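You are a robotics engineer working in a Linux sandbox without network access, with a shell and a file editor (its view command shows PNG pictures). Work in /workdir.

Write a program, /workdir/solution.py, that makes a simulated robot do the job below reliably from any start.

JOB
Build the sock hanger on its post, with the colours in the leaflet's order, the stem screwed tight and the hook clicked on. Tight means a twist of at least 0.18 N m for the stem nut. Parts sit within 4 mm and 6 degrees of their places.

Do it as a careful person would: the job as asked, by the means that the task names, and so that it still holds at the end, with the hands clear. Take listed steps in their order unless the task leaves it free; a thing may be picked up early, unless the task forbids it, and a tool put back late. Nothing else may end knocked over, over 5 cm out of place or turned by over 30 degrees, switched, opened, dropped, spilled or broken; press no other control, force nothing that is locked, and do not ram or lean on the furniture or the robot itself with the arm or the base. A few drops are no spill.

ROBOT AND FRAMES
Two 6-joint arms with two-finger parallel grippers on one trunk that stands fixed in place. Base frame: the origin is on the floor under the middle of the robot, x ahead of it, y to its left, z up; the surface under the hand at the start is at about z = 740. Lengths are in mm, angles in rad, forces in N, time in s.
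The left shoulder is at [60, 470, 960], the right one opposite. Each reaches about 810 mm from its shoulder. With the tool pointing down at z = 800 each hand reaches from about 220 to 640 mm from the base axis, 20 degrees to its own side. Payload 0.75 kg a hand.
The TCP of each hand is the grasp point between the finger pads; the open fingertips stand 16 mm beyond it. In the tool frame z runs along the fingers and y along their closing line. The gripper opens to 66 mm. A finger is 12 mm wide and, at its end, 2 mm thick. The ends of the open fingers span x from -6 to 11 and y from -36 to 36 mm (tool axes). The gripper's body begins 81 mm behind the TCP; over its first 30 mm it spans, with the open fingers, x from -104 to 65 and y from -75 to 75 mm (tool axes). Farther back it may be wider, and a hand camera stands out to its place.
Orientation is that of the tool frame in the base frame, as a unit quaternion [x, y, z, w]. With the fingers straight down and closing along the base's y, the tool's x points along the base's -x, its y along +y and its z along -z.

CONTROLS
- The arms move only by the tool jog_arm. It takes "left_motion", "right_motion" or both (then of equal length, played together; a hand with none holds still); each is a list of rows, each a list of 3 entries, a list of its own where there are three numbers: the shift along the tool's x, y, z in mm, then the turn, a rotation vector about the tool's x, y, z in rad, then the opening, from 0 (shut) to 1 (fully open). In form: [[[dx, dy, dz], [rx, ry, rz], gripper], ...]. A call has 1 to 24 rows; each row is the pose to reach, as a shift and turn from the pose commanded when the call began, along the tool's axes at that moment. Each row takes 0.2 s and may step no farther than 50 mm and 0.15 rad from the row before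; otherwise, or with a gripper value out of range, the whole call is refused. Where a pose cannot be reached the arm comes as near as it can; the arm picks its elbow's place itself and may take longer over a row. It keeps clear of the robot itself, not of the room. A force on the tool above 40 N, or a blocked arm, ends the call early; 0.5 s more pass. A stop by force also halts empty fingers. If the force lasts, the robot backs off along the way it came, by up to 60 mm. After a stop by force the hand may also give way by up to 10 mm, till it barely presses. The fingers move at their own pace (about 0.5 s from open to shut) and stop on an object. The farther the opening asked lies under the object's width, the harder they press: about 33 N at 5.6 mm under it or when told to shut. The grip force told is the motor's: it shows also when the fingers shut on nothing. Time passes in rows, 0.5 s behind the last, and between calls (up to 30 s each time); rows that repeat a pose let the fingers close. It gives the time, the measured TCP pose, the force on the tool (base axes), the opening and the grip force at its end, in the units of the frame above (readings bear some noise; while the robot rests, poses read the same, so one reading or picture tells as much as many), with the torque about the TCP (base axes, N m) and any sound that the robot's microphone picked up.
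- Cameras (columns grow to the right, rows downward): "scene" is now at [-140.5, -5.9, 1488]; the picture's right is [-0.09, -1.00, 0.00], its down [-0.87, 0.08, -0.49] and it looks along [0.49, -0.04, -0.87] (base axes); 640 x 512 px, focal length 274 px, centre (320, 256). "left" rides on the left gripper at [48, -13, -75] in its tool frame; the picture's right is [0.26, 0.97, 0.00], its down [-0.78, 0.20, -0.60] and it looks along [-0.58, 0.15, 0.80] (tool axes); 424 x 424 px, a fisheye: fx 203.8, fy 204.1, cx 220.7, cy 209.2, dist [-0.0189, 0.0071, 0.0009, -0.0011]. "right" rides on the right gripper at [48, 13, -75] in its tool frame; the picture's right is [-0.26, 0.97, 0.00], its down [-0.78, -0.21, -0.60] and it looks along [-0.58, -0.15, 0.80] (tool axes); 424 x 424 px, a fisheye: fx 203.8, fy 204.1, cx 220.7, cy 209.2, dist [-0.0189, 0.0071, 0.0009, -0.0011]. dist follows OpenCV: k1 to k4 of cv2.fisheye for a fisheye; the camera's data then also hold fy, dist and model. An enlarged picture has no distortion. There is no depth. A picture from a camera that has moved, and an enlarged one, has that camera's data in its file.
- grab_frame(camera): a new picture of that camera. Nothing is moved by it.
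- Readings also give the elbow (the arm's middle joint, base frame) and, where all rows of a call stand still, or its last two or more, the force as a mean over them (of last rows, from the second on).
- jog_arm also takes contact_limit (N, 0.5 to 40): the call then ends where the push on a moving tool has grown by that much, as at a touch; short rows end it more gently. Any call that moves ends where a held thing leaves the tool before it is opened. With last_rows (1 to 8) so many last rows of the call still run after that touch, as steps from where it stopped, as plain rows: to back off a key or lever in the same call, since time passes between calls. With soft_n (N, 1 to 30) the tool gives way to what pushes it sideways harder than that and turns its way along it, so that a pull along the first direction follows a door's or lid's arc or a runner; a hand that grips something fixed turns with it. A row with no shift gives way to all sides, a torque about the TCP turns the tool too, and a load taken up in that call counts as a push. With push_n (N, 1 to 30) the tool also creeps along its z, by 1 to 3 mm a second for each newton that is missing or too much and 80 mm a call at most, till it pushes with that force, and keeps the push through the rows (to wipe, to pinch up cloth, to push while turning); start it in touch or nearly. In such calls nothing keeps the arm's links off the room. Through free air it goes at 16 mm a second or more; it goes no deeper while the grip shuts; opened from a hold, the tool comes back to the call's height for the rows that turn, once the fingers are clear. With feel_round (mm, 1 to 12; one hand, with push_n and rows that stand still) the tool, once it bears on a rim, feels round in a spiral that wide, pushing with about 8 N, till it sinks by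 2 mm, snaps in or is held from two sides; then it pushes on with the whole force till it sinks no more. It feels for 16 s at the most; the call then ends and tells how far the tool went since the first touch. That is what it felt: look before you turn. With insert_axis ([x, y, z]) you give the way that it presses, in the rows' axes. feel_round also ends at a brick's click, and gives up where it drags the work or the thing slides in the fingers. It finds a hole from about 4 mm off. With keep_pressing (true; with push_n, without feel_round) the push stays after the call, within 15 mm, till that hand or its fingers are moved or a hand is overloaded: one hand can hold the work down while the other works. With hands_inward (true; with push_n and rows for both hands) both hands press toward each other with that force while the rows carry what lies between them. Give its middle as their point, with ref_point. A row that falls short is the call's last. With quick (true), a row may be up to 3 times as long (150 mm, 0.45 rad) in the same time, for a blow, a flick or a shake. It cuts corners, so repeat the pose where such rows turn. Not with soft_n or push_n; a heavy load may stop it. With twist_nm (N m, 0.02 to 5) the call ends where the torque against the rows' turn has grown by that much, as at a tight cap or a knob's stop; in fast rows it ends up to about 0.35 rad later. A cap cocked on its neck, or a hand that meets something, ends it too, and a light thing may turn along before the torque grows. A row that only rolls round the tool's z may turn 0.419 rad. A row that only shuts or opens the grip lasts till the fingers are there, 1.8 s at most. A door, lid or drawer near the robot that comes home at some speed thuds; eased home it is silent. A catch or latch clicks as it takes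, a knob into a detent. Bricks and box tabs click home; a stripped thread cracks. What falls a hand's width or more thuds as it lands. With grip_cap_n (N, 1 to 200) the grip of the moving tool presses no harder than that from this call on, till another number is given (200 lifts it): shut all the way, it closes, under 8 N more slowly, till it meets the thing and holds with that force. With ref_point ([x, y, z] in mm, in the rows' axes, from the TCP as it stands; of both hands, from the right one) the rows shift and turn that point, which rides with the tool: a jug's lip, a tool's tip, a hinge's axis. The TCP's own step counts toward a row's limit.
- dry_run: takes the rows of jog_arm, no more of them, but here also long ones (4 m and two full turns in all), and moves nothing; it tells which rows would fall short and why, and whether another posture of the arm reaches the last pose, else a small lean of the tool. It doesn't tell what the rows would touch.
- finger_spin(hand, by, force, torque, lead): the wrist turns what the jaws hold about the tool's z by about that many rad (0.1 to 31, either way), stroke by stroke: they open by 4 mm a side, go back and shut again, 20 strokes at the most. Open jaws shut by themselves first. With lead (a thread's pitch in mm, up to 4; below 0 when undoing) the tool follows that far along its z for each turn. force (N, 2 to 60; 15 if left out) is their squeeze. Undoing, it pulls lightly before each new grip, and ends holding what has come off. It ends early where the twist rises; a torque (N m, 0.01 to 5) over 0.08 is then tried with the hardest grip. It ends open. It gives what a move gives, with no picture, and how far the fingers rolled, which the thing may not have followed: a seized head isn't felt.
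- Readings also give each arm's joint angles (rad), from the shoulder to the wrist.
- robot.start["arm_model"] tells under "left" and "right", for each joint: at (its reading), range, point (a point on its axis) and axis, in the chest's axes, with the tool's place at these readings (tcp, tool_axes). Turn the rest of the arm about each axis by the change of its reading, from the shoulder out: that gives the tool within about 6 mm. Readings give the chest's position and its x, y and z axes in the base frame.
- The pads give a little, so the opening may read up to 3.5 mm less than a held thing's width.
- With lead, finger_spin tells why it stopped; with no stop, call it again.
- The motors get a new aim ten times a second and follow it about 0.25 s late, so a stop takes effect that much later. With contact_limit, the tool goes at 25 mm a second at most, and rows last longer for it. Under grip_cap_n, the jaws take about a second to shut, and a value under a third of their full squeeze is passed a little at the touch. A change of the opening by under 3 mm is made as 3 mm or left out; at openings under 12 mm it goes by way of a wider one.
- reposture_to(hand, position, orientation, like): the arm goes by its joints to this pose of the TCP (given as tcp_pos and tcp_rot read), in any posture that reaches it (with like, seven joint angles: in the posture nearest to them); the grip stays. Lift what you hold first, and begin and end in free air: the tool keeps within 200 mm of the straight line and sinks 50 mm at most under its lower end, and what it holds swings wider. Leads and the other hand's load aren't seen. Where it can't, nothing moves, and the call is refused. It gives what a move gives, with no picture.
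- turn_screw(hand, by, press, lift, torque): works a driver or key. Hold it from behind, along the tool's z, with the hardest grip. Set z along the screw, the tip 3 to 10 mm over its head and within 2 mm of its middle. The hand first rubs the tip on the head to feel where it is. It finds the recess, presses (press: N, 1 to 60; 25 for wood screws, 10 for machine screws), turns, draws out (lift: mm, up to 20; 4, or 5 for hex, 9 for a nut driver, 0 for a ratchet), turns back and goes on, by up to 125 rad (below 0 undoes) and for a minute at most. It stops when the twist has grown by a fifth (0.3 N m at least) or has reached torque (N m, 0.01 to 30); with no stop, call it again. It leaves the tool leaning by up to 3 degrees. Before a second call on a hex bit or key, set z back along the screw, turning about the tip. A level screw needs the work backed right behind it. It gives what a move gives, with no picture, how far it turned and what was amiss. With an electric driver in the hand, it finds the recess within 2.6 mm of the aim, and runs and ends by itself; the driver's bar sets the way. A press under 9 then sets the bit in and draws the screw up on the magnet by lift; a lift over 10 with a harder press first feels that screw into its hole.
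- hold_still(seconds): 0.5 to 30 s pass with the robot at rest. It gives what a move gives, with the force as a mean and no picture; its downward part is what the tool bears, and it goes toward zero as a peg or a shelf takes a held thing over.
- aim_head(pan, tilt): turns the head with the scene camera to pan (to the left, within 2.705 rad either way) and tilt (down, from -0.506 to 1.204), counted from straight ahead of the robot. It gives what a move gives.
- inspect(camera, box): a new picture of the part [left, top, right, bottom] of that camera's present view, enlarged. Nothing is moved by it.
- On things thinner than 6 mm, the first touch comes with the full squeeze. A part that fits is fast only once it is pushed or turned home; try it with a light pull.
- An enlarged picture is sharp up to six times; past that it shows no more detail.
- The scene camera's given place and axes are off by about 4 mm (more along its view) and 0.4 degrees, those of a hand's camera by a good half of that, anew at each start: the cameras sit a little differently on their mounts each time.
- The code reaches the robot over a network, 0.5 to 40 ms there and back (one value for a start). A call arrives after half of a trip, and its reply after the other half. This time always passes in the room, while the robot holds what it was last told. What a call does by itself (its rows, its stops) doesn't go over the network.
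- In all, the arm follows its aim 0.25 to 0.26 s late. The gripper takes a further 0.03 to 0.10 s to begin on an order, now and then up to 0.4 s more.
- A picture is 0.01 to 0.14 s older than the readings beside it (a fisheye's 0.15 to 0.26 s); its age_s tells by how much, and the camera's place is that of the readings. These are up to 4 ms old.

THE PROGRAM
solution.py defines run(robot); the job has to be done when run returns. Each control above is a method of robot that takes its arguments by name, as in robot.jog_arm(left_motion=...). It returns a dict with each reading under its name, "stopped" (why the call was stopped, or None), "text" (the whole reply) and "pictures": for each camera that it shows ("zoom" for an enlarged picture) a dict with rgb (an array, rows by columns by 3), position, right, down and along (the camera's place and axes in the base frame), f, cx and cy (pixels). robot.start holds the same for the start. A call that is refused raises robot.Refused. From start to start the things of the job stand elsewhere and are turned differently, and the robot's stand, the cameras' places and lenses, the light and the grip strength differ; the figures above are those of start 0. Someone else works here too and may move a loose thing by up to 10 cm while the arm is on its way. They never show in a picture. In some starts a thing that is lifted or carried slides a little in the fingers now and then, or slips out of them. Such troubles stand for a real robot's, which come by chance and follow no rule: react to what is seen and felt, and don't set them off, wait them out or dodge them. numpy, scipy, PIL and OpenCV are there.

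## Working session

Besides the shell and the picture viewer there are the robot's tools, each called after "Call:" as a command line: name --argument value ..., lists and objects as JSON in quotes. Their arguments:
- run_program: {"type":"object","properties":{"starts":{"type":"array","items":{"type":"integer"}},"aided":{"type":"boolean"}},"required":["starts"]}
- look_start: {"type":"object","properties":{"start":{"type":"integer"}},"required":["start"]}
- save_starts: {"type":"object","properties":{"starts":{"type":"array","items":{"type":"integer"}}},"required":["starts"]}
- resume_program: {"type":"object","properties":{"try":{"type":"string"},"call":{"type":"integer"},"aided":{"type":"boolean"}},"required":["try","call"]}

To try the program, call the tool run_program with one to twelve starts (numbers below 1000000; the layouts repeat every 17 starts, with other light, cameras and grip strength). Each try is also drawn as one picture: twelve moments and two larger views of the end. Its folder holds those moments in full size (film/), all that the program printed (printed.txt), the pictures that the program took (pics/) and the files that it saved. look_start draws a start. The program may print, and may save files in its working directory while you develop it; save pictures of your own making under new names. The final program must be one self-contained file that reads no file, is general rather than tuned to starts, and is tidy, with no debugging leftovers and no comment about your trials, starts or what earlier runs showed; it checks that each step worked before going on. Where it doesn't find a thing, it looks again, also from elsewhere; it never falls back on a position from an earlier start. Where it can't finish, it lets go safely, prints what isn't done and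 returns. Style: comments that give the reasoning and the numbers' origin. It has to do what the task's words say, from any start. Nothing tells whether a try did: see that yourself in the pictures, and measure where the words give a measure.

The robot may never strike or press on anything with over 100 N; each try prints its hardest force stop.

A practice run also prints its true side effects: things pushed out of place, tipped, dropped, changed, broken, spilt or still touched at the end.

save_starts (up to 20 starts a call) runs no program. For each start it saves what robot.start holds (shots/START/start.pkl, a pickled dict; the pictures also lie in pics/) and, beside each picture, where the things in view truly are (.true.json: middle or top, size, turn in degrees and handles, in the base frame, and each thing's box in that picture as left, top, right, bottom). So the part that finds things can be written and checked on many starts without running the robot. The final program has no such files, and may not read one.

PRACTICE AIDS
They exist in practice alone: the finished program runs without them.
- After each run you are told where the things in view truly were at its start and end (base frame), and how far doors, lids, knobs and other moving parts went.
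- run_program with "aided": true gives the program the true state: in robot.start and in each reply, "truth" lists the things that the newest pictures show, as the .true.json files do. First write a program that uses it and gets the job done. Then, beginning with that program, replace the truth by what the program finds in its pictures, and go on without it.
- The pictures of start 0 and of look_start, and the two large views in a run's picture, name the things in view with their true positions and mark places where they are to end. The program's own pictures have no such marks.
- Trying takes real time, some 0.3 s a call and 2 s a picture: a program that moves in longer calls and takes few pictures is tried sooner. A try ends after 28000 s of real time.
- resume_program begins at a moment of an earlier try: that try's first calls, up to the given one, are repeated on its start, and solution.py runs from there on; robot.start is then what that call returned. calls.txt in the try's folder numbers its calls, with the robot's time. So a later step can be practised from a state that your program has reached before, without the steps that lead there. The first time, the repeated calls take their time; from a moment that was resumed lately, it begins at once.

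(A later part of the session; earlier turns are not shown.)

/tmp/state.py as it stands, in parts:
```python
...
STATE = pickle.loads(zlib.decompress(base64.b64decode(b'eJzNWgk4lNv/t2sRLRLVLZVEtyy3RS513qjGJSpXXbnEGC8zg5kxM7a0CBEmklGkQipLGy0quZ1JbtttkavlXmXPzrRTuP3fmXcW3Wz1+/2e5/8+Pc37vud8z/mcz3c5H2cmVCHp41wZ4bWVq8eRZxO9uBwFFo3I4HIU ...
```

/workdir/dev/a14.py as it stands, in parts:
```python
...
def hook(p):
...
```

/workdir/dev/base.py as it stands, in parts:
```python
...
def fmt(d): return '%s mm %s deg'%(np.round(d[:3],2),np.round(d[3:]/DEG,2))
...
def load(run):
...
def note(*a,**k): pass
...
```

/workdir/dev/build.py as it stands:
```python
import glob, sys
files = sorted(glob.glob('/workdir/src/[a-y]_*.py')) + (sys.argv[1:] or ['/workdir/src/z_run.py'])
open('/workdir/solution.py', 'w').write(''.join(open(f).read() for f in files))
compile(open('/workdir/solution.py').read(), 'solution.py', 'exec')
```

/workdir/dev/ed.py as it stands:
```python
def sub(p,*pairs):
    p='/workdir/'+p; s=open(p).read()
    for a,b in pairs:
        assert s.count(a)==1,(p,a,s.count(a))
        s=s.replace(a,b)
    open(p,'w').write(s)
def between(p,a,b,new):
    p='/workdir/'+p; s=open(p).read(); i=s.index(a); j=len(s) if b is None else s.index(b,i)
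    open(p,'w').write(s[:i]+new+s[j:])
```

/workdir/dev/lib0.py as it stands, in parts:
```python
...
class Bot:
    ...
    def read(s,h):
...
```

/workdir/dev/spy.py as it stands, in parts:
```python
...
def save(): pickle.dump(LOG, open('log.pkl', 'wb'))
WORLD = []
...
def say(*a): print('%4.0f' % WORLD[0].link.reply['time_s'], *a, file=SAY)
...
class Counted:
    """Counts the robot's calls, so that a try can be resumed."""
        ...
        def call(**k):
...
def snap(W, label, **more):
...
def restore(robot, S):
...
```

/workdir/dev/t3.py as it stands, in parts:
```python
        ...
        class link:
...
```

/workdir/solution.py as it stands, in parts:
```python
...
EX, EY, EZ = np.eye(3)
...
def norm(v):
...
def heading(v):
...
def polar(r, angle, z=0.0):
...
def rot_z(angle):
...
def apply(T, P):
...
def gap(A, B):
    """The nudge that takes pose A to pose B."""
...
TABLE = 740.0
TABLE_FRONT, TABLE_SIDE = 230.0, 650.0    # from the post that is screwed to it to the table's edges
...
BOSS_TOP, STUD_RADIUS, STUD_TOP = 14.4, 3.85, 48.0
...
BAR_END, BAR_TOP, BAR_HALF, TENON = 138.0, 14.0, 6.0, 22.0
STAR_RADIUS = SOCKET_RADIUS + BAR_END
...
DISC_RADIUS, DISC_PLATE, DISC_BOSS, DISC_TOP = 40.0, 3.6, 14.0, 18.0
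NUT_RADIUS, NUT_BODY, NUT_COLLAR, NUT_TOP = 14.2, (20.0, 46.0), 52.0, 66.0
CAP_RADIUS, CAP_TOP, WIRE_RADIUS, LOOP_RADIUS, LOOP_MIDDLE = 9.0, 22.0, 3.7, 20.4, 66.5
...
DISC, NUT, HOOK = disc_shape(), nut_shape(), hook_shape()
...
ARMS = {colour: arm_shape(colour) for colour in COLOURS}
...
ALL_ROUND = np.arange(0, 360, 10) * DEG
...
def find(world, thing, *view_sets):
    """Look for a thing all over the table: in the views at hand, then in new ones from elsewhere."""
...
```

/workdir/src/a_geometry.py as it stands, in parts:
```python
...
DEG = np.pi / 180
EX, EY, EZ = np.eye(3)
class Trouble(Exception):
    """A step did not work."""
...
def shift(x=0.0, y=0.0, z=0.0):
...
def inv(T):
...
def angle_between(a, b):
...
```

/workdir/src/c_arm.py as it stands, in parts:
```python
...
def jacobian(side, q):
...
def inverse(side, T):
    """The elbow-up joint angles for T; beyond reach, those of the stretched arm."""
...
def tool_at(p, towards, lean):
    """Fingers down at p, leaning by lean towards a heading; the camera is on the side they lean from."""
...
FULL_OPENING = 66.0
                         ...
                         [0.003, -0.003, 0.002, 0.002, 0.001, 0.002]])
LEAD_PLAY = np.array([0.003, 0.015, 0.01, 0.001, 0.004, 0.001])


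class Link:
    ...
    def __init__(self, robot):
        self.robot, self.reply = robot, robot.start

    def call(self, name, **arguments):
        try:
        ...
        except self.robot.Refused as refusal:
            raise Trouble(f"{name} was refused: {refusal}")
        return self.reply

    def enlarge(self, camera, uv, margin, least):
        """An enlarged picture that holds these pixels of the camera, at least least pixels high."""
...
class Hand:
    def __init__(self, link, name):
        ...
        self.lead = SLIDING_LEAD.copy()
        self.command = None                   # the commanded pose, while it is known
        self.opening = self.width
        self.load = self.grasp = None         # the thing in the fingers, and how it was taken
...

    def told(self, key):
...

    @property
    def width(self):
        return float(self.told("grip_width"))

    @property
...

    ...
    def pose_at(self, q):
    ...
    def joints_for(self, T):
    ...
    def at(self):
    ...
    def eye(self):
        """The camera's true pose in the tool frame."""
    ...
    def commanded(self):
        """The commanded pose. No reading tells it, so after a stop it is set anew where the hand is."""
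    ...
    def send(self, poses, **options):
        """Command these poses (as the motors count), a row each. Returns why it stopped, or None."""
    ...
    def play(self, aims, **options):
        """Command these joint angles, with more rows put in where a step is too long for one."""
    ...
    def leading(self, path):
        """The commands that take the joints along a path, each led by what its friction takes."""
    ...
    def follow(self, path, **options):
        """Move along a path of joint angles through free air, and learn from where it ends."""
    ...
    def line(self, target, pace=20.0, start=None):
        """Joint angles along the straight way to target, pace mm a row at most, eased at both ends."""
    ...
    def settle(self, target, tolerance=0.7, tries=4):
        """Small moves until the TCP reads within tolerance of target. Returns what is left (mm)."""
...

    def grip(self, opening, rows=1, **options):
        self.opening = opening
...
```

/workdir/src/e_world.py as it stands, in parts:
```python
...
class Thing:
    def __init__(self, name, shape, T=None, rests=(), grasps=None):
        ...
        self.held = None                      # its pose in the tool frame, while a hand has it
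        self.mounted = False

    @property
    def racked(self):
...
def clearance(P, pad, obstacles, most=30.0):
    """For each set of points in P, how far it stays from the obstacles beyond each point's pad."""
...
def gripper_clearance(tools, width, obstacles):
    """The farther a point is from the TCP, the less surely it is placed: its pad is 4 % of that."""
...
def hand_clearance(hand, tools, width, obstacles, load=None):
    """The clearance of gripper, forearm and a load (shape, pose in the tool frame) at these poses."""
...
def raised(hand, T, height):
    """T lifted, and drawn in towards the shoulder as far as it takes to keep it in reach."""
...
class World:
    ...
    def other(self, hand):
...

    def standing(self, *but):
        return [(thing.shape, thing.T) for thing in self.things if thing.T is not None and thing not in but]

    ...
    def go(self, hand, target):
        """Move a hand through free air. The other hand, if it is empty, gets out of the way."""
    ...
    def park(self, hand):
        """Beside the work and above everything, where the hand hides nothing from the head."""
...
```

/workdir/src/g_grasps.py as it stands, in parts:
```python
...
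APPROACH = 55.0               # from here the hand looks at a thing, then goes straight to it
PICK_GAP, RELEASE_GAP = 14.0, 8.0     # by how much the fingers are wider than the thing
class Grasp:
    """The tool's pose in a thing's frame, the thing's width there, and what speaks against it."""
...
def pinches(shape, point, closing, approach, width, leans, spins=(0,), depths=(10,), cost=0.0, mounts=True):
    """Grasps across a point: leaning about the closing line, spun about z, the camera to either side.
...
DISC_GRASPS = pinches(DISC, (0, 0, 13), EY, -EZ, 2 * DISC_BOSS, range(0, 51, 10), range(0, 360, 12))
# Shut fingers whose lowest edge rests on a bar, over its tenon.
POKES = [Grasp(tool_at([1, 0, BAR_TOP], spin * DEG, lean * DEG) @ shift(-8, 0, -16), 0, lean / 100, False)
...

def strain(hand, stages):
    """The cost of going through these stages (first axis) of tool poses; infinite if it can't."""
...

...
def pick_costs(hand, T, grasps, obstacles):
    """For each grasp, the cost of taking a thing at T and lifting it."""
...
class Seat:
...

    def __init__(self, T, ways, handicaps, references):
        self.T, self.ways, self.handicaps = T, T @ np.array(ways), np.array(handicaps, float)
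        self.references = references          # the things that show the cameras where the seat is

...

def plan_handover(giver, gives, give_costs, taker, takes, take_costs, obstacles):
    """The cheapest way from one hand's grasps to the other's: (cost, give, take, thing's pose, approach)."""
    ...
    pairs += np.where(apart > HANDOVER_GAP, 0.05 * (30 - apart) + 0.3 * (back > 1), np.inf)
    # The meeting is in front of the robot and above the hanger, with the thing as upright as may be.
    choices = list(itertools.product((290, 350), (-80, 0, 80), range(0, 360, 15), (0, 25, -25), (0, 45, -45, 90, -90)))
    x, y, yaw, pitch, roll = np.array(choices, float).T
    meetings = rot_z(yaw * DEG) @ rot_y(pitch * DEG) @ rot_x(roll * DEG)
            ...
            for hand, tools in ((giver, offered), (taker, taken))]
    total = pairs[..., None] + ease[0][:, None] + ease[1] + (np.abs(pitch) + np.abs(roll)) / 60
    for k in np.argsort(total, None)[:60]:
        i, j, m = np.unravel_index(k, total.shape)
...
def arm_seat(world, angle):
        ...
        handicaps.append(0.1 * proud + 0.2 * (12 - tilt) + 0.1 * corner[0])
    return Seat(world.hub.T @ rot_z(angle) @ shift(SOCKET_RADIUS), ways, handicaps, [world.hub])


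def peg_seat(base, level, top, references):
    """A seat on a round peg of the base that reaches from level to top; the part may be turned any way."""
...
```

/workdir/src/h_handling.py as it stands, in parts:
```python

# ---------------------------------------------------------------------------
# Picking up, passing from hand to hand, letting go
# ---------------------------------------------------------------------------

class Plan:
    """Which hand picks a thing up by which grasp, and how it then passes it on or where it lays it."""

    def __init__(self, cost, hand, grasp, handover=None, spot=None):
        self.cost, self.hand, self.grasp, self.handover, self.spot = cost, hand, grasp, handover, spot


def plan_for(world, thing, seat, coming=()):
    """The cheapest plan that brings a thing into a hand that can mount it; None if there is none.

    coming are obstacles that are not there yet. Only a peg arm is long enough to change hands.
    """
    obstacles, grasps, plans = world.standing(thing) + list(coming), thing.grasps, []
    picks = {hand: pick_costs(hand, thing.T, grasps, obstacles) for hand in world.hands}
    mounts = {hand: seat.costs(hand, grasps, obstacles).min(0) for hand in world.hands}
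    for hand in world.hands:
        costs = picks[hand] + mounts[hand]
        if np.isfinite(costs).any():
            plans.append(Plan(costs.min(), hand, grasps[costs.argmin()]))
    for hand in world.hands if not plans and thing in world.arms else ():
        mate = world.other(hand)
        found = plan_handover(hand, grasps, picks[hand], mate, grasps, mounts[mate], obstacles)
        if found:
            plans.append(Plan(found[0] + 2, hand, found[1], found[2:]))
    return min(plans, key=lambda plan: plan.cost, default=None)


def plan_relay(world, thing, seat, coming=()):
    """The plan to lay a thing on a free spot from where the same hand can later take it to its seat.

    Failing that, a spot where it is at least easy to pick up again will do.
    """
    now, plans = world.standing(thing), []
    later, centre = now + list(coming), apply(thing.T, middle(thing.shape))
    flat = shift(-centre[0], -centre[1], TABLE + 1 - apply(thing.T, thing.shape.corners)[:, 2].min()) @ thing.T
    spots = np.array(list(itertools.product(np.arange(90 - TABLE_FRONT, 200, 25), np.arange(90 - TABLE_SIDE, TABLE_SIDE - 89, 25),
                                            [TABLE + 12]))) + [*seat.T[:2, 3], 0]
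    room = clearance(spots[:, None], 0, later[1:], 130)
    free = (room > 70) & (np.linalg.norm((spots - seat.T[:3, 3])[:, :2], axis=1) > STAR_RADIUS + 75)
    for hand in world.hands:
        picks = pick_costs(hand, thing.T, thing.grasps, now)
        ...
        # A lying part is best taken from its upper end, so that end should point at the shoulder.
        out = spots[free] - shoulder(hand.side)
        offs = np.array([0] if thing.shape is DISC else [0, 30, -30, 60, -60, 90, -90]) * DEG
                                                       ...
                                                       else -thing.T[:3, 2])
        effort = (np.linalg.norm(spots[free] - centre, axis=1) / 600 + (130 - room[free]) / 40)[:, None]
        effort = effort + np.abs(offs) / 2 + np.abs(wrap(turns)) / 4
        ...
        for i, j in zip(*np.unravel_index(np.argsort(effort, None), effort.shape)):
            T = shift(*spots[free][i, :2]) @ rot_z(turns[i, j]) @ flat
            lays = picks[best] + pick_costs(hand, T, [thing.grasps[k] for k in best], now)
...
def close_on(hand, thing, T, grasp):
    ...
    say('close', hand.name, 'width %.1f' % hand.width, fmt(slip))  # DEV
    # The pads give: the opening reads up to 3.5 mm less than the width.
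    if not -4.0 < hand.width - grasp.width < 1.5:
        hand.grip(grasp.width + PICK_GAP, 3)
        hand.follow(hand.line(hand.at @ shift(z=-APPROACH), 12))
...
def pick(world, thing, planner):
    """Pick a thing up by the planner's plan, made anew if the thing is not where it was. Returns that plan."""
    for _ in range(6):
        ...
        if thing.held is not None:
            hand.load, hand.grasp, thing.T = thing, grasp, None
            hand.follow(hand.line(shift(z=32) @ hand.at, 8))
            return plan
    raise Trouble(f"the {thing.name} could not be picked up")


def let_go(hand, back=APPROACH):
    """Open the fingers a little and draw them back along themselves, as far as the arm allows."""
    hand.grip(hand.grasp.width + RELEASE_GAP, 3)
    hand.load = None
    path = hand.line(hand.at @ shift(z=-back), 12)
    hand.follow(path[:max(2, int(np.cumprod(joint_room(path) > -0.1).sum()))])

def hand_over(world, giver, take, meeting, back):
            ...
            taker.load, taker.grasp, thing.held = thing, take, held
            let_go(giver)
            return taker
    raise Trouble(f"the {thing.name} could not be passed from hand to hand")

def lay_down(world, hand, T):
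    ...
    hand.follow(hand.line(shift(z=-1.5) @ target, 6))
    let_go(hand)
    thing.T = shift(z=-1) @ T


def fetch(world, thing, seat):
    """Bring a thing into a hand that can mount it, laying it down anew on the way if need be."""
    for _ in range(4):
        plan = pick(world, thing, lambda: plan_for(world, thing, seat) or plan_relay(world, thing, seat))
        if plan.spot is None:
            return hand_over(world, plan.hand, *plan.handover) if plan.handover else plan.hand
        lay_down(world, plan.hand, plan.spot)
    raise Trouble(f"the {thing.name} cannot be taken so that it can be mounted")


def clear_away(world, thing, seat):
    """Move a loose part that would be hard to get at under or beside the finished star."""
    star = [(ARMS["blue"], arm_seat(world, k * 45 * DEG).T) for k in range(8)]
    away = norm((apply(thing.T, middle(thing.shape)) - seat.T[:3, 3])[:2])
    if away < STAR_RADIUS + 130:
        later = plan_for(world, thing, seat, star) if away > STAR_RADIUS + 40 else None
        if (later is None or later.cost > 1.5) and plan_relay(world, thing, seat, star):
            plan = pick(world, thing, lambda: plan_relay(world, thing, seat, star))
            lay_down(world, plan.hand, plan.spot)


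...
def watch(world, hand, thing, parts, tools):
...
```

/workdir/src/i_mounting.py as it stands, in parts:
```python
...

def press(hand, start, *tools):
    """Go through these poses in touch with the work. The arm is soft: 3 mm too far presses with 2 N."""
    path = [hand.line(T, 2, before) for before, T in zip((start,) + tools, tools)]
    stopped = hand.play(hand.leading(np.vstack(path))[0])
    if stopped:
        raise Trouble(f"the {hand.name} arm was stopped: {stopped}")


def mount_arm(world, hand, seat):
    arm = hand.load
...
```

```bash
cd /workdir && export OMP_NUM_THREADS=1 OPENBLAS_NUM_THREADS=1 && python3 - <<'EOF'
exec(open('/workdir/dev/ed.py').read())
sub('src/c_arm.py',
('''LEAD_PLAY = np.array([0.003, 0.015, 0.01, 0.001, 0.004, 0.001])
''', '''LEAD_PLAY = np.array([0.003, 0.015, 0.01, 0.001, 0.004, 0.001])
STIFFNESS = np.array([80, 300, 260, 45, 45, 10])      # N m per rad that a joint trails its command
'''),
('''        self.robot, self.reply = robot, robot.start
''', '''        self.robot, self.reply = robot, robot.start
        self.heard = []                       # every sound so far
'''),
('''            raise Trouble(f"{name} was refused: {refusal}")
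''', '''            raise Trouble(f"{name} was refused: {refusal}")
        self.heard += [line for line in self.reply["text"].splitlines() if line.startswith("heard")]
        if "heard" in self.reply["text"]: say('HEARD', self.heard[-1:], self.reply.get("heard"))  # DEV
'''),
('''    def grip(self, opening''', '''    def bear(self, q, force, point):
        """With the tool blocked at the joint angles q, push with this force through a point.

        A command that merely lay beyond the work would also shove it sideways and twist it.
        """
        J = jacobian(self.side, q)
        torques = J.T @ np.r_[force, np.cross(point - self.pose_at(q)[:3, 3], force)] / 1000
        way, middle = np.sign(np.linalg.solve(J, np.r_[force, 0, 0, 0])), self.lead.mean(0)
        return self.play(np.tile(q + middle + way * (self.lead[1] - middle) + torques / STIFFNESS, (3, 1)))

    def grip(self, opening'''))
EOF
cat > dev/e13.py <<'EOF'


def state(hand, seat, tag):
    P = inv(seat.T) @ hand.at @ hand.load.held
    lag = (inverse(hand.side, hand.command) - hand.joints) * 1000 if hand.command is not None else np.zeros(6)
    note('state', q=hand.joints, lag=lag, F=hand.told('force'), M=hand.told('wrist_torque'), side=hand.side)
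    say('  ', tag, P[:3, 3], 'tilt', P[:2, 2] / DEG, 'lag', lag.round().astype(int), 'F', np.array(hand.told('force')), 'M', np.array(hand.told('wrist_torque')), 'w', hand.width, hand.link.reply['stopped'] or '')

def ramp(hand, seat, top=31):
    q, z = hand.joints, hand.at[2, 3]
    for force in range(3, top, 3):
        stopped = hand.bear(q, -force * EZ, seat.T[:3, 3]); state(hand, seat, 'push %d' % force)
        if stopped or hand.at[2, 3] < z - 6: break
    hand.play((hand.joints + hand.lead.mean(0))[None]); state(hand, seat, 'slack')

def run(robot):
    W = restore(robot, STATE); nut, hook = W.nut, W.hook
    hand = W.holder(hook) if hasattr(W, 'holder') else W.hands[1]
    seat = peg_seat(W.hub.T, 84.4, 98.4, [nut, W.disc, W.hub])
    try:
        say('lean', angle_between(hand.at[:3, 2], -EZ) / DEG, hook.held)
        T0 = hand.at
        ramp(hand, seat)
        if hand.width > 14:
            measure(W, hand, hook, seat); state(hand, seat, 'measured')
        hand.grip(30, 3)
        hand.follow(hand.line(T0 @ shift(z=-10), 6)); hand.follow(hand.line(shift(z=2) @ T0 @ shift(z=9), 6)); hand.grip(0, 3)
        state(hand, seat, 'deep')
        ramp(hand, seat)
        hand.grip(30, 3); hand.load = None
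        hand.follow(hand.line(hand.at @ shift(z=-50), 10))
        say('done')
    except Trouble as e:
        say('TROUBLE', e)
    finally:
        save()
EOF
python3 dev/resume.py 021_start1 'hook pressed' dev/e13.py | cut -c1-200; grep -n " 59[01]\.[0-9] s" runs/021_start1/calls.txt
```

```text
[('hook hover', 154, 587), ('hook pressed', 158, 591)]
try 021_start1 call 158
157 237.4 s inspect
158 238.2 s reposture_to
159 238.9 s reposture_to

391:391 590.0 s jog_arm
392:392 591.0 s hold_still
393:393 591.0 s inspect
394:394 591.0 s inspect
```

Call:
resume_program --try "021_start1" --call 394

```text
start 1: the program ran to its end; ended at 625 s after 29 calls; force stops 0; side effects: none; picture: runs/022_start1/film.png
truly, at the start (base frame, mm): blue peg arm middle [355.0, 268.0, 785.0], turned 0.0 degrees; green peg arm middle [380.0, -337.0, 785.0], turned 31.0 degrees; yellow peg arm middle [354.0, 356.0, 785.0], turned 0.0 degrees; pink peg arm middle [424.0, -413.0, 785.0], turned 31.0 degrees; blue peg arm middle [357.0, -299.0, 785.0], turned 31.0 degrees; green peg arm middle [354.0, 312.0, 785.0], turned 0.0 degrees; yellow peg arm middle [402.0, -375.0, 785.0], turned 31.0 degrees; pink peg arm middle [355.0, 224.0, 785.0], turned 0.0 degrees; locking disc middle [524.0, 317.0, 749.0], turned 51.0 degrees; stem nut middle [318.0, -123.0, 754.0], turned -171.0 degrees; swivel hook middle [553.0, -116.0, 747.0], turned -89.0 degrees; arm rack middle [329.0, 290.0, 774.0], turned -90.0 degrees; eight-sided hub middle [480.0, 0.0, 831.0], turned -90.0 degrees; arm rack middle [369.0, -369.0, 774.0], turned -59.0 degrees
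truly, at the end (base frame, mm): blue peg arm middle [355.0, 268.0, 785.0], turned 0.0 degrees; green peg arm middle [380.0, -337.0, 785.0], turned 31.0 degrees; yellow peg arm middle [354.0, 356.0, 785.0], turned 0.0 degrees; pink peg arm middle [424.0, -413.0, 785.0], turned 31.0 degrees; blue peg arm middle [357.0, -299.0, 785.0], turned 31.0 degrees; green peg arm middle [354.0, 312.0, 785.0], turned 0.0 degrees; yellow peg arm middle [402.0, -375.0, 785.0], turned 31.0 degrees; pink peg arm middle [355.0, 224.0, 785.0], turned 0.0 degrees; locking disc middle [479.0, -1.0, 846.0], turned 70.0 degrees; stem nut middle [480.0, 0.0, 888.0], turned 152.0 degrees; swivel hook middle [480.0, 0.0, 952.0], turned 90.0 degrees; eight-sided hub middle [480.0, 0.0, 831.0], turned -90.0 degrees; leaflet middle [784.0, -33.0, 873.0], turned -104.0 degrees; arm rack middle [329.0, 290.0, 774.0], turned -90.0 degrees; peg board middle [565.0, -310.0, 751.0], turned -90.0 degrees; arm rack middle [369.0, -369.0, 774.0], turned -59.0 degrees
```

```bash
cd /workdir && cat $(ls -d runs/* | tail -1)/say.txt
```

```text
 592 lean 64.819466581583 [[-0.    0.42 -0.91 13.56]
 [ 1.    0.02  0.01  0.66]
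 [ 0.02 -0.91 -0.42 17.84]
 [ 0.    0.    0.    1.  ]]
 593    push 3 [0.32 0.45 2.38] tilt [-0.96 -0.34] lag [-3 -1  4  9 -8  3] F [0.2 1.8 8.5] M [-0.06 -0.02 -0.24] w 17.0 
 594    push 6 [0.76 0.33 1.97] tilt [-0.94 -0.32] lag [-2  5  7 21 -8  3] F [ 0.2  5.1 11.2] M [-0.2  -0.29 -0.29] w 17.0 
 595    push 9 [0.88 0.44 1.95] tilt [-0.91 -0.46] lag [ 6 12 11 31 -9  1] F [ 1.2  2.3 15.9] M [-0.19 -0.23 -0.32] w 17.0 
 596    push 12 [1.01 0.39 1.92] tilt [-0.59 -0.58] lag [ 0 20 14 35 -7  4] F [ 0.9  5.4 17.3] M [-0.3  -0.48 -0.31] w 17.0 
 598 HEARD ['heard: snap'] snap
 598    push 15 [ 0.57 -0.09  0.95] tilt [-0.31 -0.56] lag [  8  26  17  39 -11   7] F [-0.4 -1.9 19.5] M [-0.2  -0.46 -0.03] w 17.0 
 599    push 18 [ 0.58 -0.11  0.86] tilt [-0.31 -0.8 ] lag [  8  32  21  50 -14   2] F [ 0.9  1.  22.2] M [-0.26 -0.42 -0.23] w 17.0 
 600    push 21 [ 0.2  -0.26 -3.48] tilt [ 0.54 -0.86] lag [ 3 38 21 48 -5  7] F [ 1.1 -1.6 23.1] M [-0.13 -0.44  0.2 ] w 16.7 
 601    push 24 [-0.44 -0.34 -5.08] tilt [ 0.88 -0.96] lag [ 4 44 23 53 -5  7] F [ 3.6  5.1 25.6] M [-0.21 -0.44 -0.17] w 16.7 
 602    slack [-0.86 -0.07 -4.95] tilt [ 0.83 -0.92] lag [  0 -23  -7   2   0   0] F [ 4.2 11.1 -0.8] M [-0.17  0.04 -0.3 ] w 16.7 
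 603 measure [0.5  0.54 0.66 0.69 0.7  0.72 0.   0.53] [ 71 110 124 101  66  86   0  11] tool [ 0.49  0.04 -0.02] mm [-0.19  0.22 -0.57] deg part [ 0.49 -0.1   5.89] mm [-0.44 -1.23 -0.2 ] deg
 603    measured [ 0.12 -0.13  0.93] tilt [-0.2 -0.3] lag [  0 -23  -7   2   0   0] F [ 3.5  8.9 -2.3] M [-0.19 -0.13 -0.17] w 16.7 
 610    deep [8.07 0.04 4.53] tilt [-1.64  0.05] lag [  1 -25  -4 -10   1   6] F [1.6 3.5 0.5] M [-0.09 -0.11 -0.02] w 17.0 
 612    push 3 [ 8.22 -0.    4.45] tilt [-1.64  0.05] lag [-3 -1  7  7 -6  3] F [0.8 2.3 7.8] M [-0.01  0.   -0.2 ] w 17.0 
 613    push 6 [8.42 0.04 4.43] tilt [-1.61  0.16] lag [-2  5 11 16 -8  6] F [-3.3 -5.1 11.6] M [-0.05 -0.19  0.13] w 17.0 
 614    push 9 [8.4  0.   4.32] tilt [-1.57  0.23] lag [ -2  11  15  25 -10   7] F [-4.2 -5.9 15.4] M [-0.13 -0.28 -0.12] w 17.0 
 615    push 12 [ 8.84 -0.08  4.31] tilt [-1.54  0.17] lag [ -1  17  19  35 -11   7] F [-0.8  1.2 18.8] M [-0.19 -0.1  -0.33] w 17.0 
 616    push 15 [9.12 0.03 3.3 ] tilt [-1.15 -0.03] lag [ 1 24 23 37 -8 10] F [ 1.3  4.4 19.3] M [-0.29 -0.37 -0.22] w 16.7 
 617    push 18 [ 9.   -0.14  2.8 ] tilt [-1.04 -0.21] lag [  1  30  27  45 -11   7] F [ 2.9  4.4 21.9] M [-0.3  -0.28 -0.18] w 16.7 
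 618    push 21 [ 8.59 -0.27 -0.42] tilt [-0.38 -0.49] lag [ 3 36 28 45 -5  6] F [ 3.2  7.4 23.7] M [-0.23 -0.24 -0.22] w 16.7 
 619    push 24 [ 8.69 -0.23 -0.97] tilt [-0.29 -0.41] lag [ 4 42 30 55 -5  8] F [ 3.9  8.1 25. ] M [-0.29 -0.24 -0.29] w 17.0 
 620    push 27 [ 7.77 -0.72 -3.87] tilt [ 0.19 -0.45] lag [ 4 46 34 55 -8  9] F [ 2.   0.8 26.2] M [-0.21 -0.38 -0.16] w 17.0 
 621    slack [ 7.28 -0.51 -3.77] tilt [ 0.24 -0.51] lag [  0 -23  -7  -1   1   0] F [ 5.4 12.7  0.2] M [-0.17 -0.12 -0.31] w 17.0 
 625 done
```

```bash
cd /workdir && export OMP_NUM_THREADS=1 OPENBLAS_NUM_THREADS=1 && cat dev/kin.py && python3 - <<'EOF'
exec(open('/workdir/dev/ed.py').read())
sub('src/c_arm.py',
('''        self.heard += [line for line in self.reply["text"].splitlines() if line.startswith("heard")]
        if "heard" in self.reply["text"]: say('HEARD', self.heard[-1:], self.reply.get("heard"))  # DEV
''', '''        self.heard += str(self.reply.get("heard", ""))
        if self.reply.get("heard") or self.reply["stopped"]: say('HEARD', self.reply.get("heard"), self.reply["stopped"])  # DEV
'''),
('''        self.heard = []                       # every sound so far''', '''        self.heard = ""                       # the sounds picked up since this was last cleared'''),
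('''    @property
    def reading(self):''', '''    def shut_on(self, width):
        """Whether the fingers are shut on a thing this wide; the pads give by up to 3.5 mm."""
        return -4.0 < self.width - width < 1.5

    @property
    def reading(self):'''),
('''        self.command = None                   # the commanded pose, while it is known
''', '''        self.command = None                   # the commanded pose, while it is known
'''),
('''    def grip(self, opening''', '''    def relax(self):
        """Stop pressing: command the pose that the hand has."""
        self.play((self.joints + self.lead.mean(0))[None])

    def grip(self, opening'''))

sub('src/e_world.py',
('''        self.mounted = False

''', '''        self.lay = self.plan = None           # where and with what plan it was last picked up
        self.mounted = False

'''),
('''    def standing(self, *but):''', '''    def holder(self, thing):
        return next((hand for hand in self.hands if hand.load is thing), None)

    def standing(self, *but):'''))

between('src/g_grasps.py', '# Shut fingers whose lowest edge', 'def strain', '''SCREW_GRASPS = pinches(NUT, (0, 0, 36), EY, -EZ, 2 * NUT_RADIUS, range(20, 56, 5), depths=(9,))


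def bearings(point, spins, leans, width=0):
    """Poses in which the fingers, this far apart, bear on a point with the lowest edge of their tips."""
    return [Grasp(tool_at(point, spin * DEG, lean * DEG) @ shift(-8, 0, -16), width, lean / 100, False)
            for spin in spins for lean in leans]


ARM_POKES = bearings([1, 0, BAR_TOP], range(0, 360, 15), range(0, 51, 10))
DISC_POKES = [poke for a in range(0, 360, 45) for poke in bearings(polar(10, a * DEG, DISC_TOP), [a + 180], (10, 30, 50))]
# The fingers pinch the hook's wire, the loop between them, and stand on the shoulder of its cap.
SHOULDER_GRASPS = [grasp for a in (*range(-45, 46, 15), *range(135, 226, 15))
                   for grasp in bearings(polar(3, a * DEG, CAP_TOP), [a], range(40, 66, 5), 2 * WIRE_RADIUS)]
SHOULDER_GRASPS = [grasp for grasp in SHOULDER_GRASPS if gripper_clearance(
    shift(z=2) @ grasp.T[None], grasp.width + PICK_GAP, [(HOOK, np.eye(4))])[0] > 0.5]


''')
sub('src/g_grasps.py',
('''    def __init__(self, T, ways, handicaps, references):
        self.T, self.ways, self.handicaps = T, T @ np.array(ways), np.array(handicaps, float)
''', '''    def __init__(self, T, ways, handicaps, mouth, references):
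        self.T, self.ways, self.handicaps = T, T @ np.array(ways), np.array(handicaps, float)
        self.mouth = mouth                    # how high the part stands when it rests on the rim
'''),
('''ways, handicaps, [world.hub])''', '''ways, handicaps, TENON, [world.hub])'''),
('''def plan_handover(giver, gives, give_costs, taker, takes, take_costs, obstacles):''', '''def plan_handover(giver, gives, give_costs, taker, takes, take_costs, obstacles, edge):'''),
('''    # The meeting is in front of the robot and above the hanger, with the thing as upright as may be.
    choices = list(itertools.product((290, 350), (-80, 0, 80), range(0, 360, 15), (0, 25, -25), (0, 45, -45, 90, -90)))
''', '''    # They meet above the hanger, well beyond the table's edge, with the thing as upright as may be.
    choices = list(itertools.product(edge + np.array([30, 85, 140]), (-80, 0, 80), range(0, 360, 15),
                                     (0, 25, -25), (0, 45, -45, 90, -90)))
'''),
('''(np.abs(pitch) + np.abs(roll)) / 60
''', '''(np.abs(pitch) + np.abs(roll)) / 60 + 2 * (x < edge + 60)
'''))
between('src/g_grasps.py', 'def peg_seat', None, '''def peg_seat(world, level, top, proud, references):
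    """A seat on a round peg that reaches from level to top above the hub; the part may be turned any way.

    It slides on by itself until it stands proud by so much.
    """
    mouth = top - level
    ways = [[rot_z(spin) @ shift(z=z) for z in (mouth + 12, mouth + 3, mouth - 9, proud)] for spin in ALL_ROUND]
    return Seat(world.hub.T @ shift(z=level), ways, 0 * ALL_ROUND, mouth, references)
''')

sub('src/h_handling.py',
('''mounts[mate], obstacles)
''', '''mounts[mate], obstacles, seat.T[0, 3] - TABLE_FRONT)
'''.replace('seat.T[0, 3]', 'world.hub.T[0, 3]')),
('''def plan_relay(''', '''def free_spots(world, obstacles):
    """Places on the table with room for a part, clear of the star and the table's edges, and that room."""
    grid = np.array(list(itertools.product(np.arange(90 - TABLE_FRONT, 200, 25),
                                           np.arange(90 - TABLE_SIDE, TABLE_SIDE - 89, 25), [0])))
    spots = grid[np.linalg.norm(grid, axis=1) > STAR_RADIUS + 75] + [*world.hub.T[:2, 3], TABLE + 12]
    room = clearance(spots[:, None], 0, obstacles[1:], 130)
    return spots[room > 70], room[room > 70]


def laid_flat(thing, T):
    """T moved so that the thing's middle is at x = y = 0, and it hangs a millimetre above the table."""
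    centre = apply(T, middle(thing.shape))
    return shift(-centre[0], -centre[1], TABLE + 1 - apply(T, thing.shape.corners)[:, 2].min()) @ T


def plan_relay('''),
('''    flat = shift(-centre[0], -centre[1], TABLE + 1 - apply(thing.T, thing.shape.corners)[:, 2].min()) @ thing.T
    spots = np.array(list(itertools.product(np.arange(90 - TABLE_FRONT, 200, 25), np.arange(90 - TABLE_SIDE, TABLE_SIDE - 89, 25),
                                            [TABLE + 12]))) + [*seat.T[:2, 3], 0]
    room = clearance(spots[:, None], 0, later[1:], 130)
    free = (room > 70) & (np.linalg.norm((spots - seat.T[:3, 3])[:, :2], axis=1) > STAR_RADIUS + 75)
''', '''    flat, (spots, room) = laid_flat(thing, thing.T), free_spots(world, later)
'''),
('out = spots[free] - shoulder', 'out = spots - shoulder'),
('np.linalg.norm(spots[free] - centre, axis=1) / 600 + (130 - room[free]) / 40', 'np.linalg.norm(spots - centre, axis=1) / 600 + (130 - room) / 40'),
('shift(*spots[free][i, :2])', 'shift(*spots[i, :2])'),
('''    # The pads give: the opening reads up to 3.5 mm less than the width.
    if not -4.0 < hand.width - grasp.width < 1.5:
''', '''    if not hand.shut_on(grasp.width):
'''),
('''made anew if the thing is not where it was. Returns that plan."""''', '''made anew if the thing is not where it was."""'''),
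('''            hand.load, hand.grasp, thing.T = thing, grasp, None
            hand.follow(hand.line(shift(z=32) @ hand.at, 8))
            return plan
''', '''            hand.load, hand.grasp, thing.T, thing.lay, thing.plan = thing, grasp, None, T, plan
            return hand.follow(hand.line(shift(z=32) @ hand.at, 8))
'''),
('''def let_go(hand, back=APPROACH):
    """Open the fingers a little and draw them back along themselves, as far as the arm allows."""
    hand.grip(hand.grasp.width + RELEASE_GAP, 3)
    hand.load = None
    path = hand.line(hand.at @ shift(z=-back), 12)
''', '''def let_go(hand):
    """Open the fingers a little and draw them back along themselves, as far as the arm allows."""
    hand.grip(min(hand.width + 1.5 + RELEASE_GAP, FULL_OPENING), 3)
    hand.load = None
    path = hand.line(hand.at @ shift(z=-APPROACH), 12)
'''),
('''            let_go(giver)
            return taker
''', '''            return let_go(giver)
'''),
('''    let_go(hand)
    thing.T = shift(z=-1) @ T
''', '''    thing.T = shift(z=-1) @ T
    let_go(hand)


def set_aside(world, hand):
    """Lay the load, the way up that it lay before, on the nearest free spot that the hand can reach."""
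    thing, obstacles = hand.load, world.standing()
    spots, grasp = free_spots(world, obstacles)[0], Grasp(inv(thing.held), hand.grasp.width, 0, False)
    for spot in spots[np.argsort(np.linalg.norm(spots - hand.at[:3, 3], axis=1))]:
        poses = shift(*spot[:2]) @ rot_z(ALL_ROUND[::2]) @ laid_flat(thing, thing.lay)
        costs = [pick_costs(hand, T, [grasp], obstacles)[0] for T in poses]
        if min(costs) < 2:
            return lay_down(world, hand, poses[np.argmin(costs)])
    raise Trouble(f"there is no place to set the {thing.name} down")
'''),
('''        plan = pick(world, thing, lambda: plan_for(world, thing, seat) or plan_relay(world, thing, seat))
        if plan.spot is None:
            return hand_over(world, plan.hand, *plan.handover) if plan.handover else plan.hand
        lay_down(world, plan.hand, plan.spot)
''', '''        if world.holder(thing) is None:
            pick(world, thing, lambda: plan_for(world, thing, seat) or plan_relay(world, thing, seat))
        plan = thing.plan
        if plan.handover and plan.hand.load is thing:
            hand_over(world, plan.hand, *plan.handover)
        if plan.spot is None:
            return world.holder(thing)
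        lay_down(world, plan.hand, plan.spot)
'''),
('''    away = norm((apply(thing.T, middle(thing.shape)) - seat.T[:3, 3])[:2])
''', '''    if world.holder(thing):
        set_aside(world, world.holder(thing))
    if thing.T is None:
        find(world, thing)
    away = norm((apply(thing.T, middle(thing.shape)) - seat.T[:3, 3])[:2])
'''),
('''            plan = pick(world, thing, lambda: plan_relay(world, thing, seat, star))
            lay_down(world, plan.hand, plan.spot)
''', '''            pick(world, thing, lambda: plan_relay(world, thing, seat, star))
            lay_down(world, thing.plan.hand, thing.plan.spot)
'''))

between('src/i_mounting.py', 'def mount_arm', None, '''def insert(world, hand, seat):
    """Lead the load into its seat, as far as it goes with a light push."""
    thing = hand.load

    def caught():
        return measure(world, hand, thing, seat) and height(seat, hand.at @ thing.held) < seat.mouth - 5

    for attempt in range(5):
        way = present(world, hand, seat, attempt)
        take_aim(world, hand, seat, way[1])
        press(hand, *way[1:-1] @ inv(thing.held))
        say('  deep', fmt(gap(np.eye(4), inv(seat.T) @ hand.at @ thing.held)))  # DEV
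        if caught():
            break
        if thing not in world.arms:                       # a round hole can be found by feel
            hand.relax()
            hand.send([hand.commanded()] * 2, push_n=6, feel_round=3, insert_axis=(-hand.commanded()[2, :3]).tolist())
            say('  felt', hand.link.reply['text'][-300:])  # DEV
            if caught():
                break
        hand.follow(hand.line(way[0] @ inv(thing.held), 6))
    else:
        raise Trouble(f"the {thing.name} does not go into its place")
    press(hand, hand.at, shift(z=-4) @ way[-1] @ inv(thing.held))
    thing.mounted = True
    thing.T = shift(z=max(0.0, height(seat, hand.at @ thing.held)) - height(seat, way[-1])) @ way[-1]


def come_over(world, thing, seat, grasps):
    """Bring the best suited hand 12 mm above one of these grasps of a mounted part, and measure there.

    Returns the hand and the grasp.
    """
    costs = [pick_costs(hand, thing.T, grasps, world.standing(thing)) for hand in world.hands]
    h, k = np.unravel_index(np.argmin(costs), np.shape(costs))
    if np.isinf(costs[h][k]):
        raise Trouble(f"no hand can get at the {thing.name} in its place")
    hand, grasp = world.hands[h], grasps[k]
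    above = shift(z=12) @ thing.T @ grasp.T
    world.park(world.other(hand))
    hand.opening = grasp.width and grasp.width + PICK_GAP
    world.go(hand, above @ shift(z=-30))
    hand.follow(hand.line(above, 10))
    watch(world, hand, thing, thing.T[None], np.array([above, thing.T @ grasp.T, above @ shift(z=-APPROACH)]))
    measure(world, hand, thing, seat)
    hand.settle(above, 1.0)
    return hand, grasp


def seen_home(world, hand, thing, seat, tolerance):
    seen = measure(world, hand, thing, seat)
    say('  seated', thing.name, seen, fmt(gap(np.eye(4), inv(seat.T) @ thing.T)))  # DEV
    return seen and height(seat, thing.T) < tolerance


def press_home(world, hand, thing, seat):
    """A bar or disc that stands proud would hold the nut up: press it down with shut fingertips."""
    if hand.load is thing:
        let_go(hand)
    pokes, tolerance = (DISC_POKES, 2.0) if thing is world.disc else (ARM_POKES, 1.2)
    for overshoot in (6, 10, 16):
        if seen_home(world, hand, thing, seat, tolerance):
            return
        hand, poke = come_over(world, thing, seat, pokes)
        above = hand.at
        press(hand, above, shift(z=-overshoot) @ seat.T @ rot_z(heading((inv(seat.T) @ thing.T)[:3, 0])) @ poke.T)
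        hand.follow(hand.line(above @ shift(z=-25), 10))
    if not seen_home(world, hand, thing, seat, tolerance):
        raise Trouble(f"the {thing.name} is not all the way down")


PITCH, THREAD = 1.25, 8.0     # an M8 thread; the nut takes it up over the last 8 mm
TIGHT = 0.18 + 0.05           # the twist asked for (N m), and what a reading of it may be off
STROKE_STEP = 8 * DEG         # just under the most that one row may turn


def plan_stroke(world, nut):
    """The hand and the tool's poses for the longest clockwise stroke round the nut.

    No hand reaches the nut from straight above, so the tool leans and swings round it.
    """
    turns, best = np.arange(2 * np.pi, -2 * np.pi, -STROKE_STEP), (None, [])
    for hand, grasp in itertools.product(world.hands, SCREW_GRASPS):
        tools = nut.T @ rot_z(turns) @ grasp.T
        q = hand.joints_for(tools)
        able = (hand.room(tools) > 0.08) & (q[:, 4] > 0.4) & (np.abs(np.diff(q, axis=0, prepend=q[:1])).max(1) < 0.45)
        able[able] = hand_clearance(hand, tools[able], grasp.width + 18, world.standing(nut)) > 6
        for ok, run in itertools.groupby(range(len(turns)), able.item):
            run = list(run)
            if ok and len(run) > len(best[1]):
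                best = hand, tools[run]
    if len(best[1]) < 5:
        raise Trouble("no hand can turn the stem nut")
    return best


def screw_tight(world, hand, nut, seat):
    """Screw the nut down stroke by stroke until it takes a twist of more than TIGHT."""
    if hand.load is nut:
        let_go(hand)
    left = height(seat, nut.T) if measure(world, hand, nut, seat) else 0.0
    nut.T = seat.T @ shift(z=THREAD / 2)
    hand, tools = plan_stroke(world, nut)
    world.park(world.other(hand))
    hand.opening = 2 * NUT_RADIUS + 18
    world.go(hand, tools[0] @ shift(z=-40))
    hand.follow(hand.line(tools[0], 10))
    say('stroke', hand.name, len(tools), 'lean %.0f' % (angle_between(tools[0][:3, 2], -EZ) / DEG), 'left %.1f' % left)  # DEV

    def stroke(opening, by_steps, idle=None):
        """One stroke and the way back; it bears down a little, so that the thread takes.

        Returns the twists read after each step beyond the idle ones. It ends at two tight readings.
        """
        path, twists = hand.joints_for(shift(z=-2) @ tools[1:]), []
        hand.settle(tools[0], 1.5, 1)
        hand.grip(opening, 1)
        if not opening and not hand.shut_on(2 * NUT_RADIUS):
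            raise Trouble("the fingers missed the stem nut")
        for part in np.split(path, len(path)) if by_steps else [path]:
            drive(hand, part)
            twists.append(hand.told("wrist_torque")[2] - (idle[len(twists)] if by_steps and idle else 0))
            if by_steps and idle and min(twists[-2:]) > TIGHT and len(twists) > 1:
                break
        hand.grip(2 * NUT_RADIUS + 18, 1)
        say('  twists', np.array(twists), hand.width)  # DEV
        if not idle or min(twists[-2:]) <= TIGHT or not by_steps:
            drive(hand, hand.joints_for(tools[-2::-1]))
        return twists

    # The torque is reckoned from the motors and has their friction in it, alike in every stroke.
    # A stroke with open fingers tells that part.
    idle, lead = stroke(hand.opening, True), PITCH * (len(tools) - 1) * STROKE_STEP / (2 * np.pi)
    for _ in range(int((THREAD + 3) / lead)):
        left -= lead
        twists = stroke(0, left < 1, idle)
        if left < 1 and min(twists[-2:]) > TIGHT:
            break
    else:
        raise Trouble("the stem nut does not come tight")
    nut.T = seat.T
    hand.follow(hand.line(hand.at @ shift(z=-30), 10))
    watch(world, hand, nut, nut.T[None], hand.at[None])
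    if not seen_home(world, hand, nut, seat, 2.0):
        raise Trouble("the stem nut is not down on the disc")
    nut.T = seat.T
    print(f"The stem nut is down, and tightened with {max(twists[-2:]):.2f} N m.")


def push_until_click(world, hand, seat, give):
    """Push down ever harder, until the click or until the fingers have slid by give mm."""
    q, z = hand.joints, hand.at[2, 3]
    for force in range(6, 31, 3):                         # a push fit takes 5 to about 25 N
        if "snap" in world.link.heard or hand.at[2, 3] < z - give or hand.bear(q, -force * EZ, seat.T[:3, 3]):
            break
        say('  push', force, hand.at[:3, 3] - hand.pose_at(q)[:3, 3], hand.told('force'), hand.width)  # DEV
    hand.relax()
    let_go(hand)


def click_on(world, hand, hook, seat):
    """A pinch on the cap slides at about 20 N. If that is too little, the fingers stand on the cap."""
    if hand.load is hook:
        push_until_click(world, hand, seat, 3.5)
    if "snap" not in world.link.heard:
        measure(world, hand, hook, seat)
        hand, grasp = come_over(world, hook, seat, SHOULDER_GRASPS)
        hand.follow(hand.line(shift(z=2) @ hook.T @ grasp.T, 5))
        hand.grip(0, 3)
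        press(hand, hand.at, shift(z=-5) @ hand.at)
        push_until_click(world, hand, seat, 8)
    if "snap" not in world.link.heard or not seen_home(world, hand, hook, seat, 2.0):
        raise Trouble("the hook has not clicked on")
''')
sub('src/i_mounting.py', ('''def press(hand, start, *tools):
    """Go through these poses in touch with the work. The arm is soft: 3 mm too far presses with 2 N."""
    path = [hand.line(T, 2, before) for before, T in zip((start,) + tools, tools)]
    stopped = hand.play(hand.leading(np.vstack(path))[0])
    if stopped:
        raise Trouble(f"the {hand.name} arm was stopped: {stopped}")
''', '''def drive(hand, path):
    """Go along a path of joint angles in touch with the work."""
    stopped = hand.play(hand.leading(path)[0])
    if stopped:
        raise Trouble(f"the {hand.name} arm was stopped: {stopped}")


def press(hand, start, *tools):
    """Go slowly through these poses. The arm is soft: 3 mm too far presses with 2 N."""
    drive(hand, np.vstack([hand.line(T, 2, before) for before, T in zip((start,) + tools, tools)]))
'''))
open('/workdir/src/j_job.py', 'w').write('''

# ---------------------------------------------------------------------------
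# The job, and getting over mishaps
# ---------------------------------------------------------------------------

def regroup(world):
    """After a mishap: note what has left the fingers, and get both hands clear of the work."""
    world.link.call("hold_still", seconds=1)
    for hand in world.hands:
        if hand.load and hand.shut_on(hand.grasp.width) and not hand.load.mounted:
            hand.follow(hand.line(raised(hand, hand.at, 25), 8))
        else:
            let_go(hand)
    for hand in world.hands:
        if hand.load is None:
            world.park(hand)


def persist(world, step, *arguments):
    """Do a step, and after a mishap take it up again from the state that things are then in."""
    for tries in range(5, -1, -1):
        try:
            if tries < 5:
                regroup(world)
            return step(world, *arguments)
        except Trouble as trouble:
            say('TROUBLE', trouble); snap(world, 'trouble')  # DEV
            if not tries:
                raise
            print(f"Trying again, since {trouble}.")


def mount(world, thing, seat, finish):
    """Bring a part into its seat, unless it is there already, and finish it off."""
    hand = world.hands[0]
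    if not thing.mounted:
        hand = fetch(world, thing, seat)
        world.link.heard = ""
        insert(world, hand, seat)
    finish(world, hand, thing, seat)
    snap(world, thing.name + ' done')  # DEV


def pair_off(world, colour, angle):
    """Both arms of a colour, each with the socket that it is the easier to bring to."""
    arms = [arm for arm in world.arms if arm.shape is ARMS[colour]]
    seats = [arm_seat(world, angle + turn) for turn in (0, np.pi)]

    def cost(order):
        plans = [plan_for(world, arm, seat) for arm, seat in zip(arms, order)]
        return sum(plan.cost if plan else 100 for plan in plans)

    return zip(arms, min((seats, seats[::-1]), key=cost))


def top_parts(world):
    """Disc, nut and hook in the leaflet's order, each with its seat and what finishes it off."""
    hub, disc, nut, level = world.hub, world.disc, world.nut, BOSS_TOP + DISC_TOP
    return [(disc, peg_seat(world, BOSS_TOP, STUD_TOP, 0, [hub]), press_home),
            (nut, peg_seat(world, level, STUD_TOP, THREAD, [disc, hub]), screw_tight),
            (world.hook, peg_seat(world, level + NUT_COLLAR, level + NUT_TOP, 2, [nut, disc]), click_on)]


def build(world, done):
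    colours = persist(world, survey)
    snap(world, 'surveyed', colours=colours)  # DEV
    for thing, seat, _ in top_parts(world):
        persist(world, clear_away, thing, seat)
    for colour, angle in colours:
        for arm, seat in pair_off(world, colour, angle):
            persist(world, mount, arm, seat, press_home)
            done.append(arm)
    for thing, seat, finish in top_parts(world):
        persist(world, mount, thing, seat, finish)
        done.append(thing)


def withdraw(world):
    """Set down whatever is still held, and take both hands away."""
    if any(hand.load for hand in world.hands):
        regroup(world)
    for hand in world.hands:
        if hand.load:
            set_aside(world, hand)
    for hand in world.hands:
        world.park(hand)


def run(robot):
    robot = Counted(robot)  # DEV
    world, done = World(robot), []
    WORLD.append(world)  # DEV
    for step, arguments in ((build, [done]), (functools.partial(persist, step=withdraw), [])):
        try:
            step(world, *arguments)
        except Trouble as trouble:
            print(f"Giving up, since {trouble}.")
    missing = [thing.name for thing in (*world.arms, world.disc, world.nut, world.hook) if thing not in done]
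    print("Not done: " + ", ".join(missing) if missing else "The sock hanger is built.")
    say('END', missing); save()  # DEV
''')
EOF
cat > dev/build.py <<'EOF'
# build.py [extra files]: the development build; build.py final: the program as handed in
import glob, sys
final = sys.argv[1:] == ['final']
files = sorted(glob.glob('/workdir/src/[a-y]_*.py')) + ([] if final else sys.argv[1:] or ['/workdir/dev/spy.py'])
text = ''.join(open(f).read() for f in files)
if final:
    text = ''.join(line for line in text.splitlines(True) if not line.rstrip().endswith('# DEV'))
open('/workdir/solution.py', 'w').write(text)
compile(text, 'solution.py', 'exec')
EOF
cat dev/t13.py; tail -20 dev/base.py | cut -c1-160
```

```text
exec(open('/workdir/dev/fake.py').read())
# kinematic stand-in: moves succeed exactly, cameras confirm the belief
VERBOSE=False; ROWS=[0]
def say(*a):
    if VERBOSE: print('   ',*a)
def _put(h,q):
    r=h.link.reply=dict(h.link.reply); T=forward(h.side,q); r[h.name+'_joint angles']=np.insert(q,2,0); r[h.name+'_tcp_pos']=T[:3,3]; r[h.name+'_tcp_rot']=Rotation.from_matrix(T[:3,:3]).as_quat()
    r[h.name+'_grip_width']=h.opening if h.opening>0 else getattr(h,'on',0)
def _follow(h,path,**o):
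    path=np.array(path); ROWS[0]+=len(path)+4
    if joint_room(path).min()<-0.12: print('      ROOM',h.name,joint_room(path).min(),path[joint_room(path).argmin()])
    _put(h,path[-1])
Hand.follow=_follow
Hand.play=lambda h,aims,**o:_follow(h,aims)
Hand.leading=lambda h,path:(path,0)
Hand.settle=lambda h,T,*a:_put(h,h.joints_for(T))
def _grip(h,o,rows=1,**k): h.opening=o; _put(h,h.joints)
Hand.grip=_grip
Hand.look=lambda h,*a:None
def locate(shape,T,*a,**k): return Fit(T,0.8,100)
def measure(world,hand,thing,seat):
    if thing is not hand.load and hand.opening==0 and thing in world.arms: thing.T=seat.T@rot_y(DROOP); say('poked by',hand.name)
    return True
_close=close_on
def close_on(hand,thing,T,grasp): hand.on=grasp.width-1; r=_close(hand,thing,T,grasp); hand.on=0 if r is None else hand.on; return r
import runpy, pickle, os, sys, numpy as np
os.chdir('/tmp'); G=runpy.run_path('/workdir/solution.py')
class R:
    class Refused(Exception): pass
    start=pickle.load(open('/workdir/shots/3/start.pkl','rb'))
    def inspect(s,camera,box): return {'pictures':{'zoom':s.start['pictures'][camera]}}
    def hold_still(s,**k): return s.start
W=G['World'](G['Counted'](R())); G['WORLD'].append(W)
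v=W.hands[1].look(np.array([400,0,800.])); G['note']('x',view=G['pack'](v)); W.hands[0].load=W.nut; W.hands[0].grasp=W.nut.grasps[0]; G['snap'](W,'a',way=np.eye(4)); G['say']('hi')
S=pickle.load(open('log.pkl','rb'))[-1]; W2=G['restore'](R(),S); print(S['call'],W2.hands[0].load.name,len(pickle.dumps(S)))
    v=View.__new__(View); v.__dict__.update(d); v.rgb=d['rgb'].astype(np.float32); v.smooth=cv2.GaussianBlur(v.rgb,(0,0),0.9); v._likeness={}; v.hiders=[(grippe
def load(run):
    import os
    d=sorted(glob.glob('/workdir/runs/%s*'%run))[0]
    return pickle.load(open(d+'/log.pkl','rb'))
def scatter(series,W=420,H=330,title=''):
    im=np.full((H,W,3),255,np.uint8); A=np.vstack([np.c_[x,y] for x,y,c in series if len(x)]); lo,hi=A.min(0),A.max(0); lo,hi=lo-(hi-lo)*.05-1e-6,hi+(hi-lo)*.05
    P=lambda x,y:(int((x-lo[0])/(hi[0]-lo[0])*W),int(H-(y-lo[1])/(hi[1]-lo[1])*H))
    for k in(0,1):
        st=10**np.floor(np.log10((hi[k]-lo[k])/3)); st*=5 if (hi[k]-lo[k])/st>20 else 2 if (hi[k]-lo[k])/st>10 else 1
        for t in np.arange(np.ceil(lo[k]/st),hi[k]/st)*st:
            a,b=(P(t,lo[1]),P(t,hi[1])) if k==0 else (P(lo[0],t),P(hi[0],t))
            cv2.line(im,a,b,(120,)*3 if abs(t)<1e-9 else (220,)*3); cv2.putText(im,'%g'%t,(a[0]+1,a[1]-2),0,.38,(0,0,0))
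    for x,y,c in series:
        for a,b in zip(x,y): cv2.circle(im,P(a,b),3,c,-1)
    cv2.putText(im,title,(40,14),0,.5,(0,0,0)); cv2.rectangle(im,(0,0),(W-1,H-1),(0,0,0)); return im

def note(*a,**k): pass
def pack(v): return None
def say(*a): pass
```

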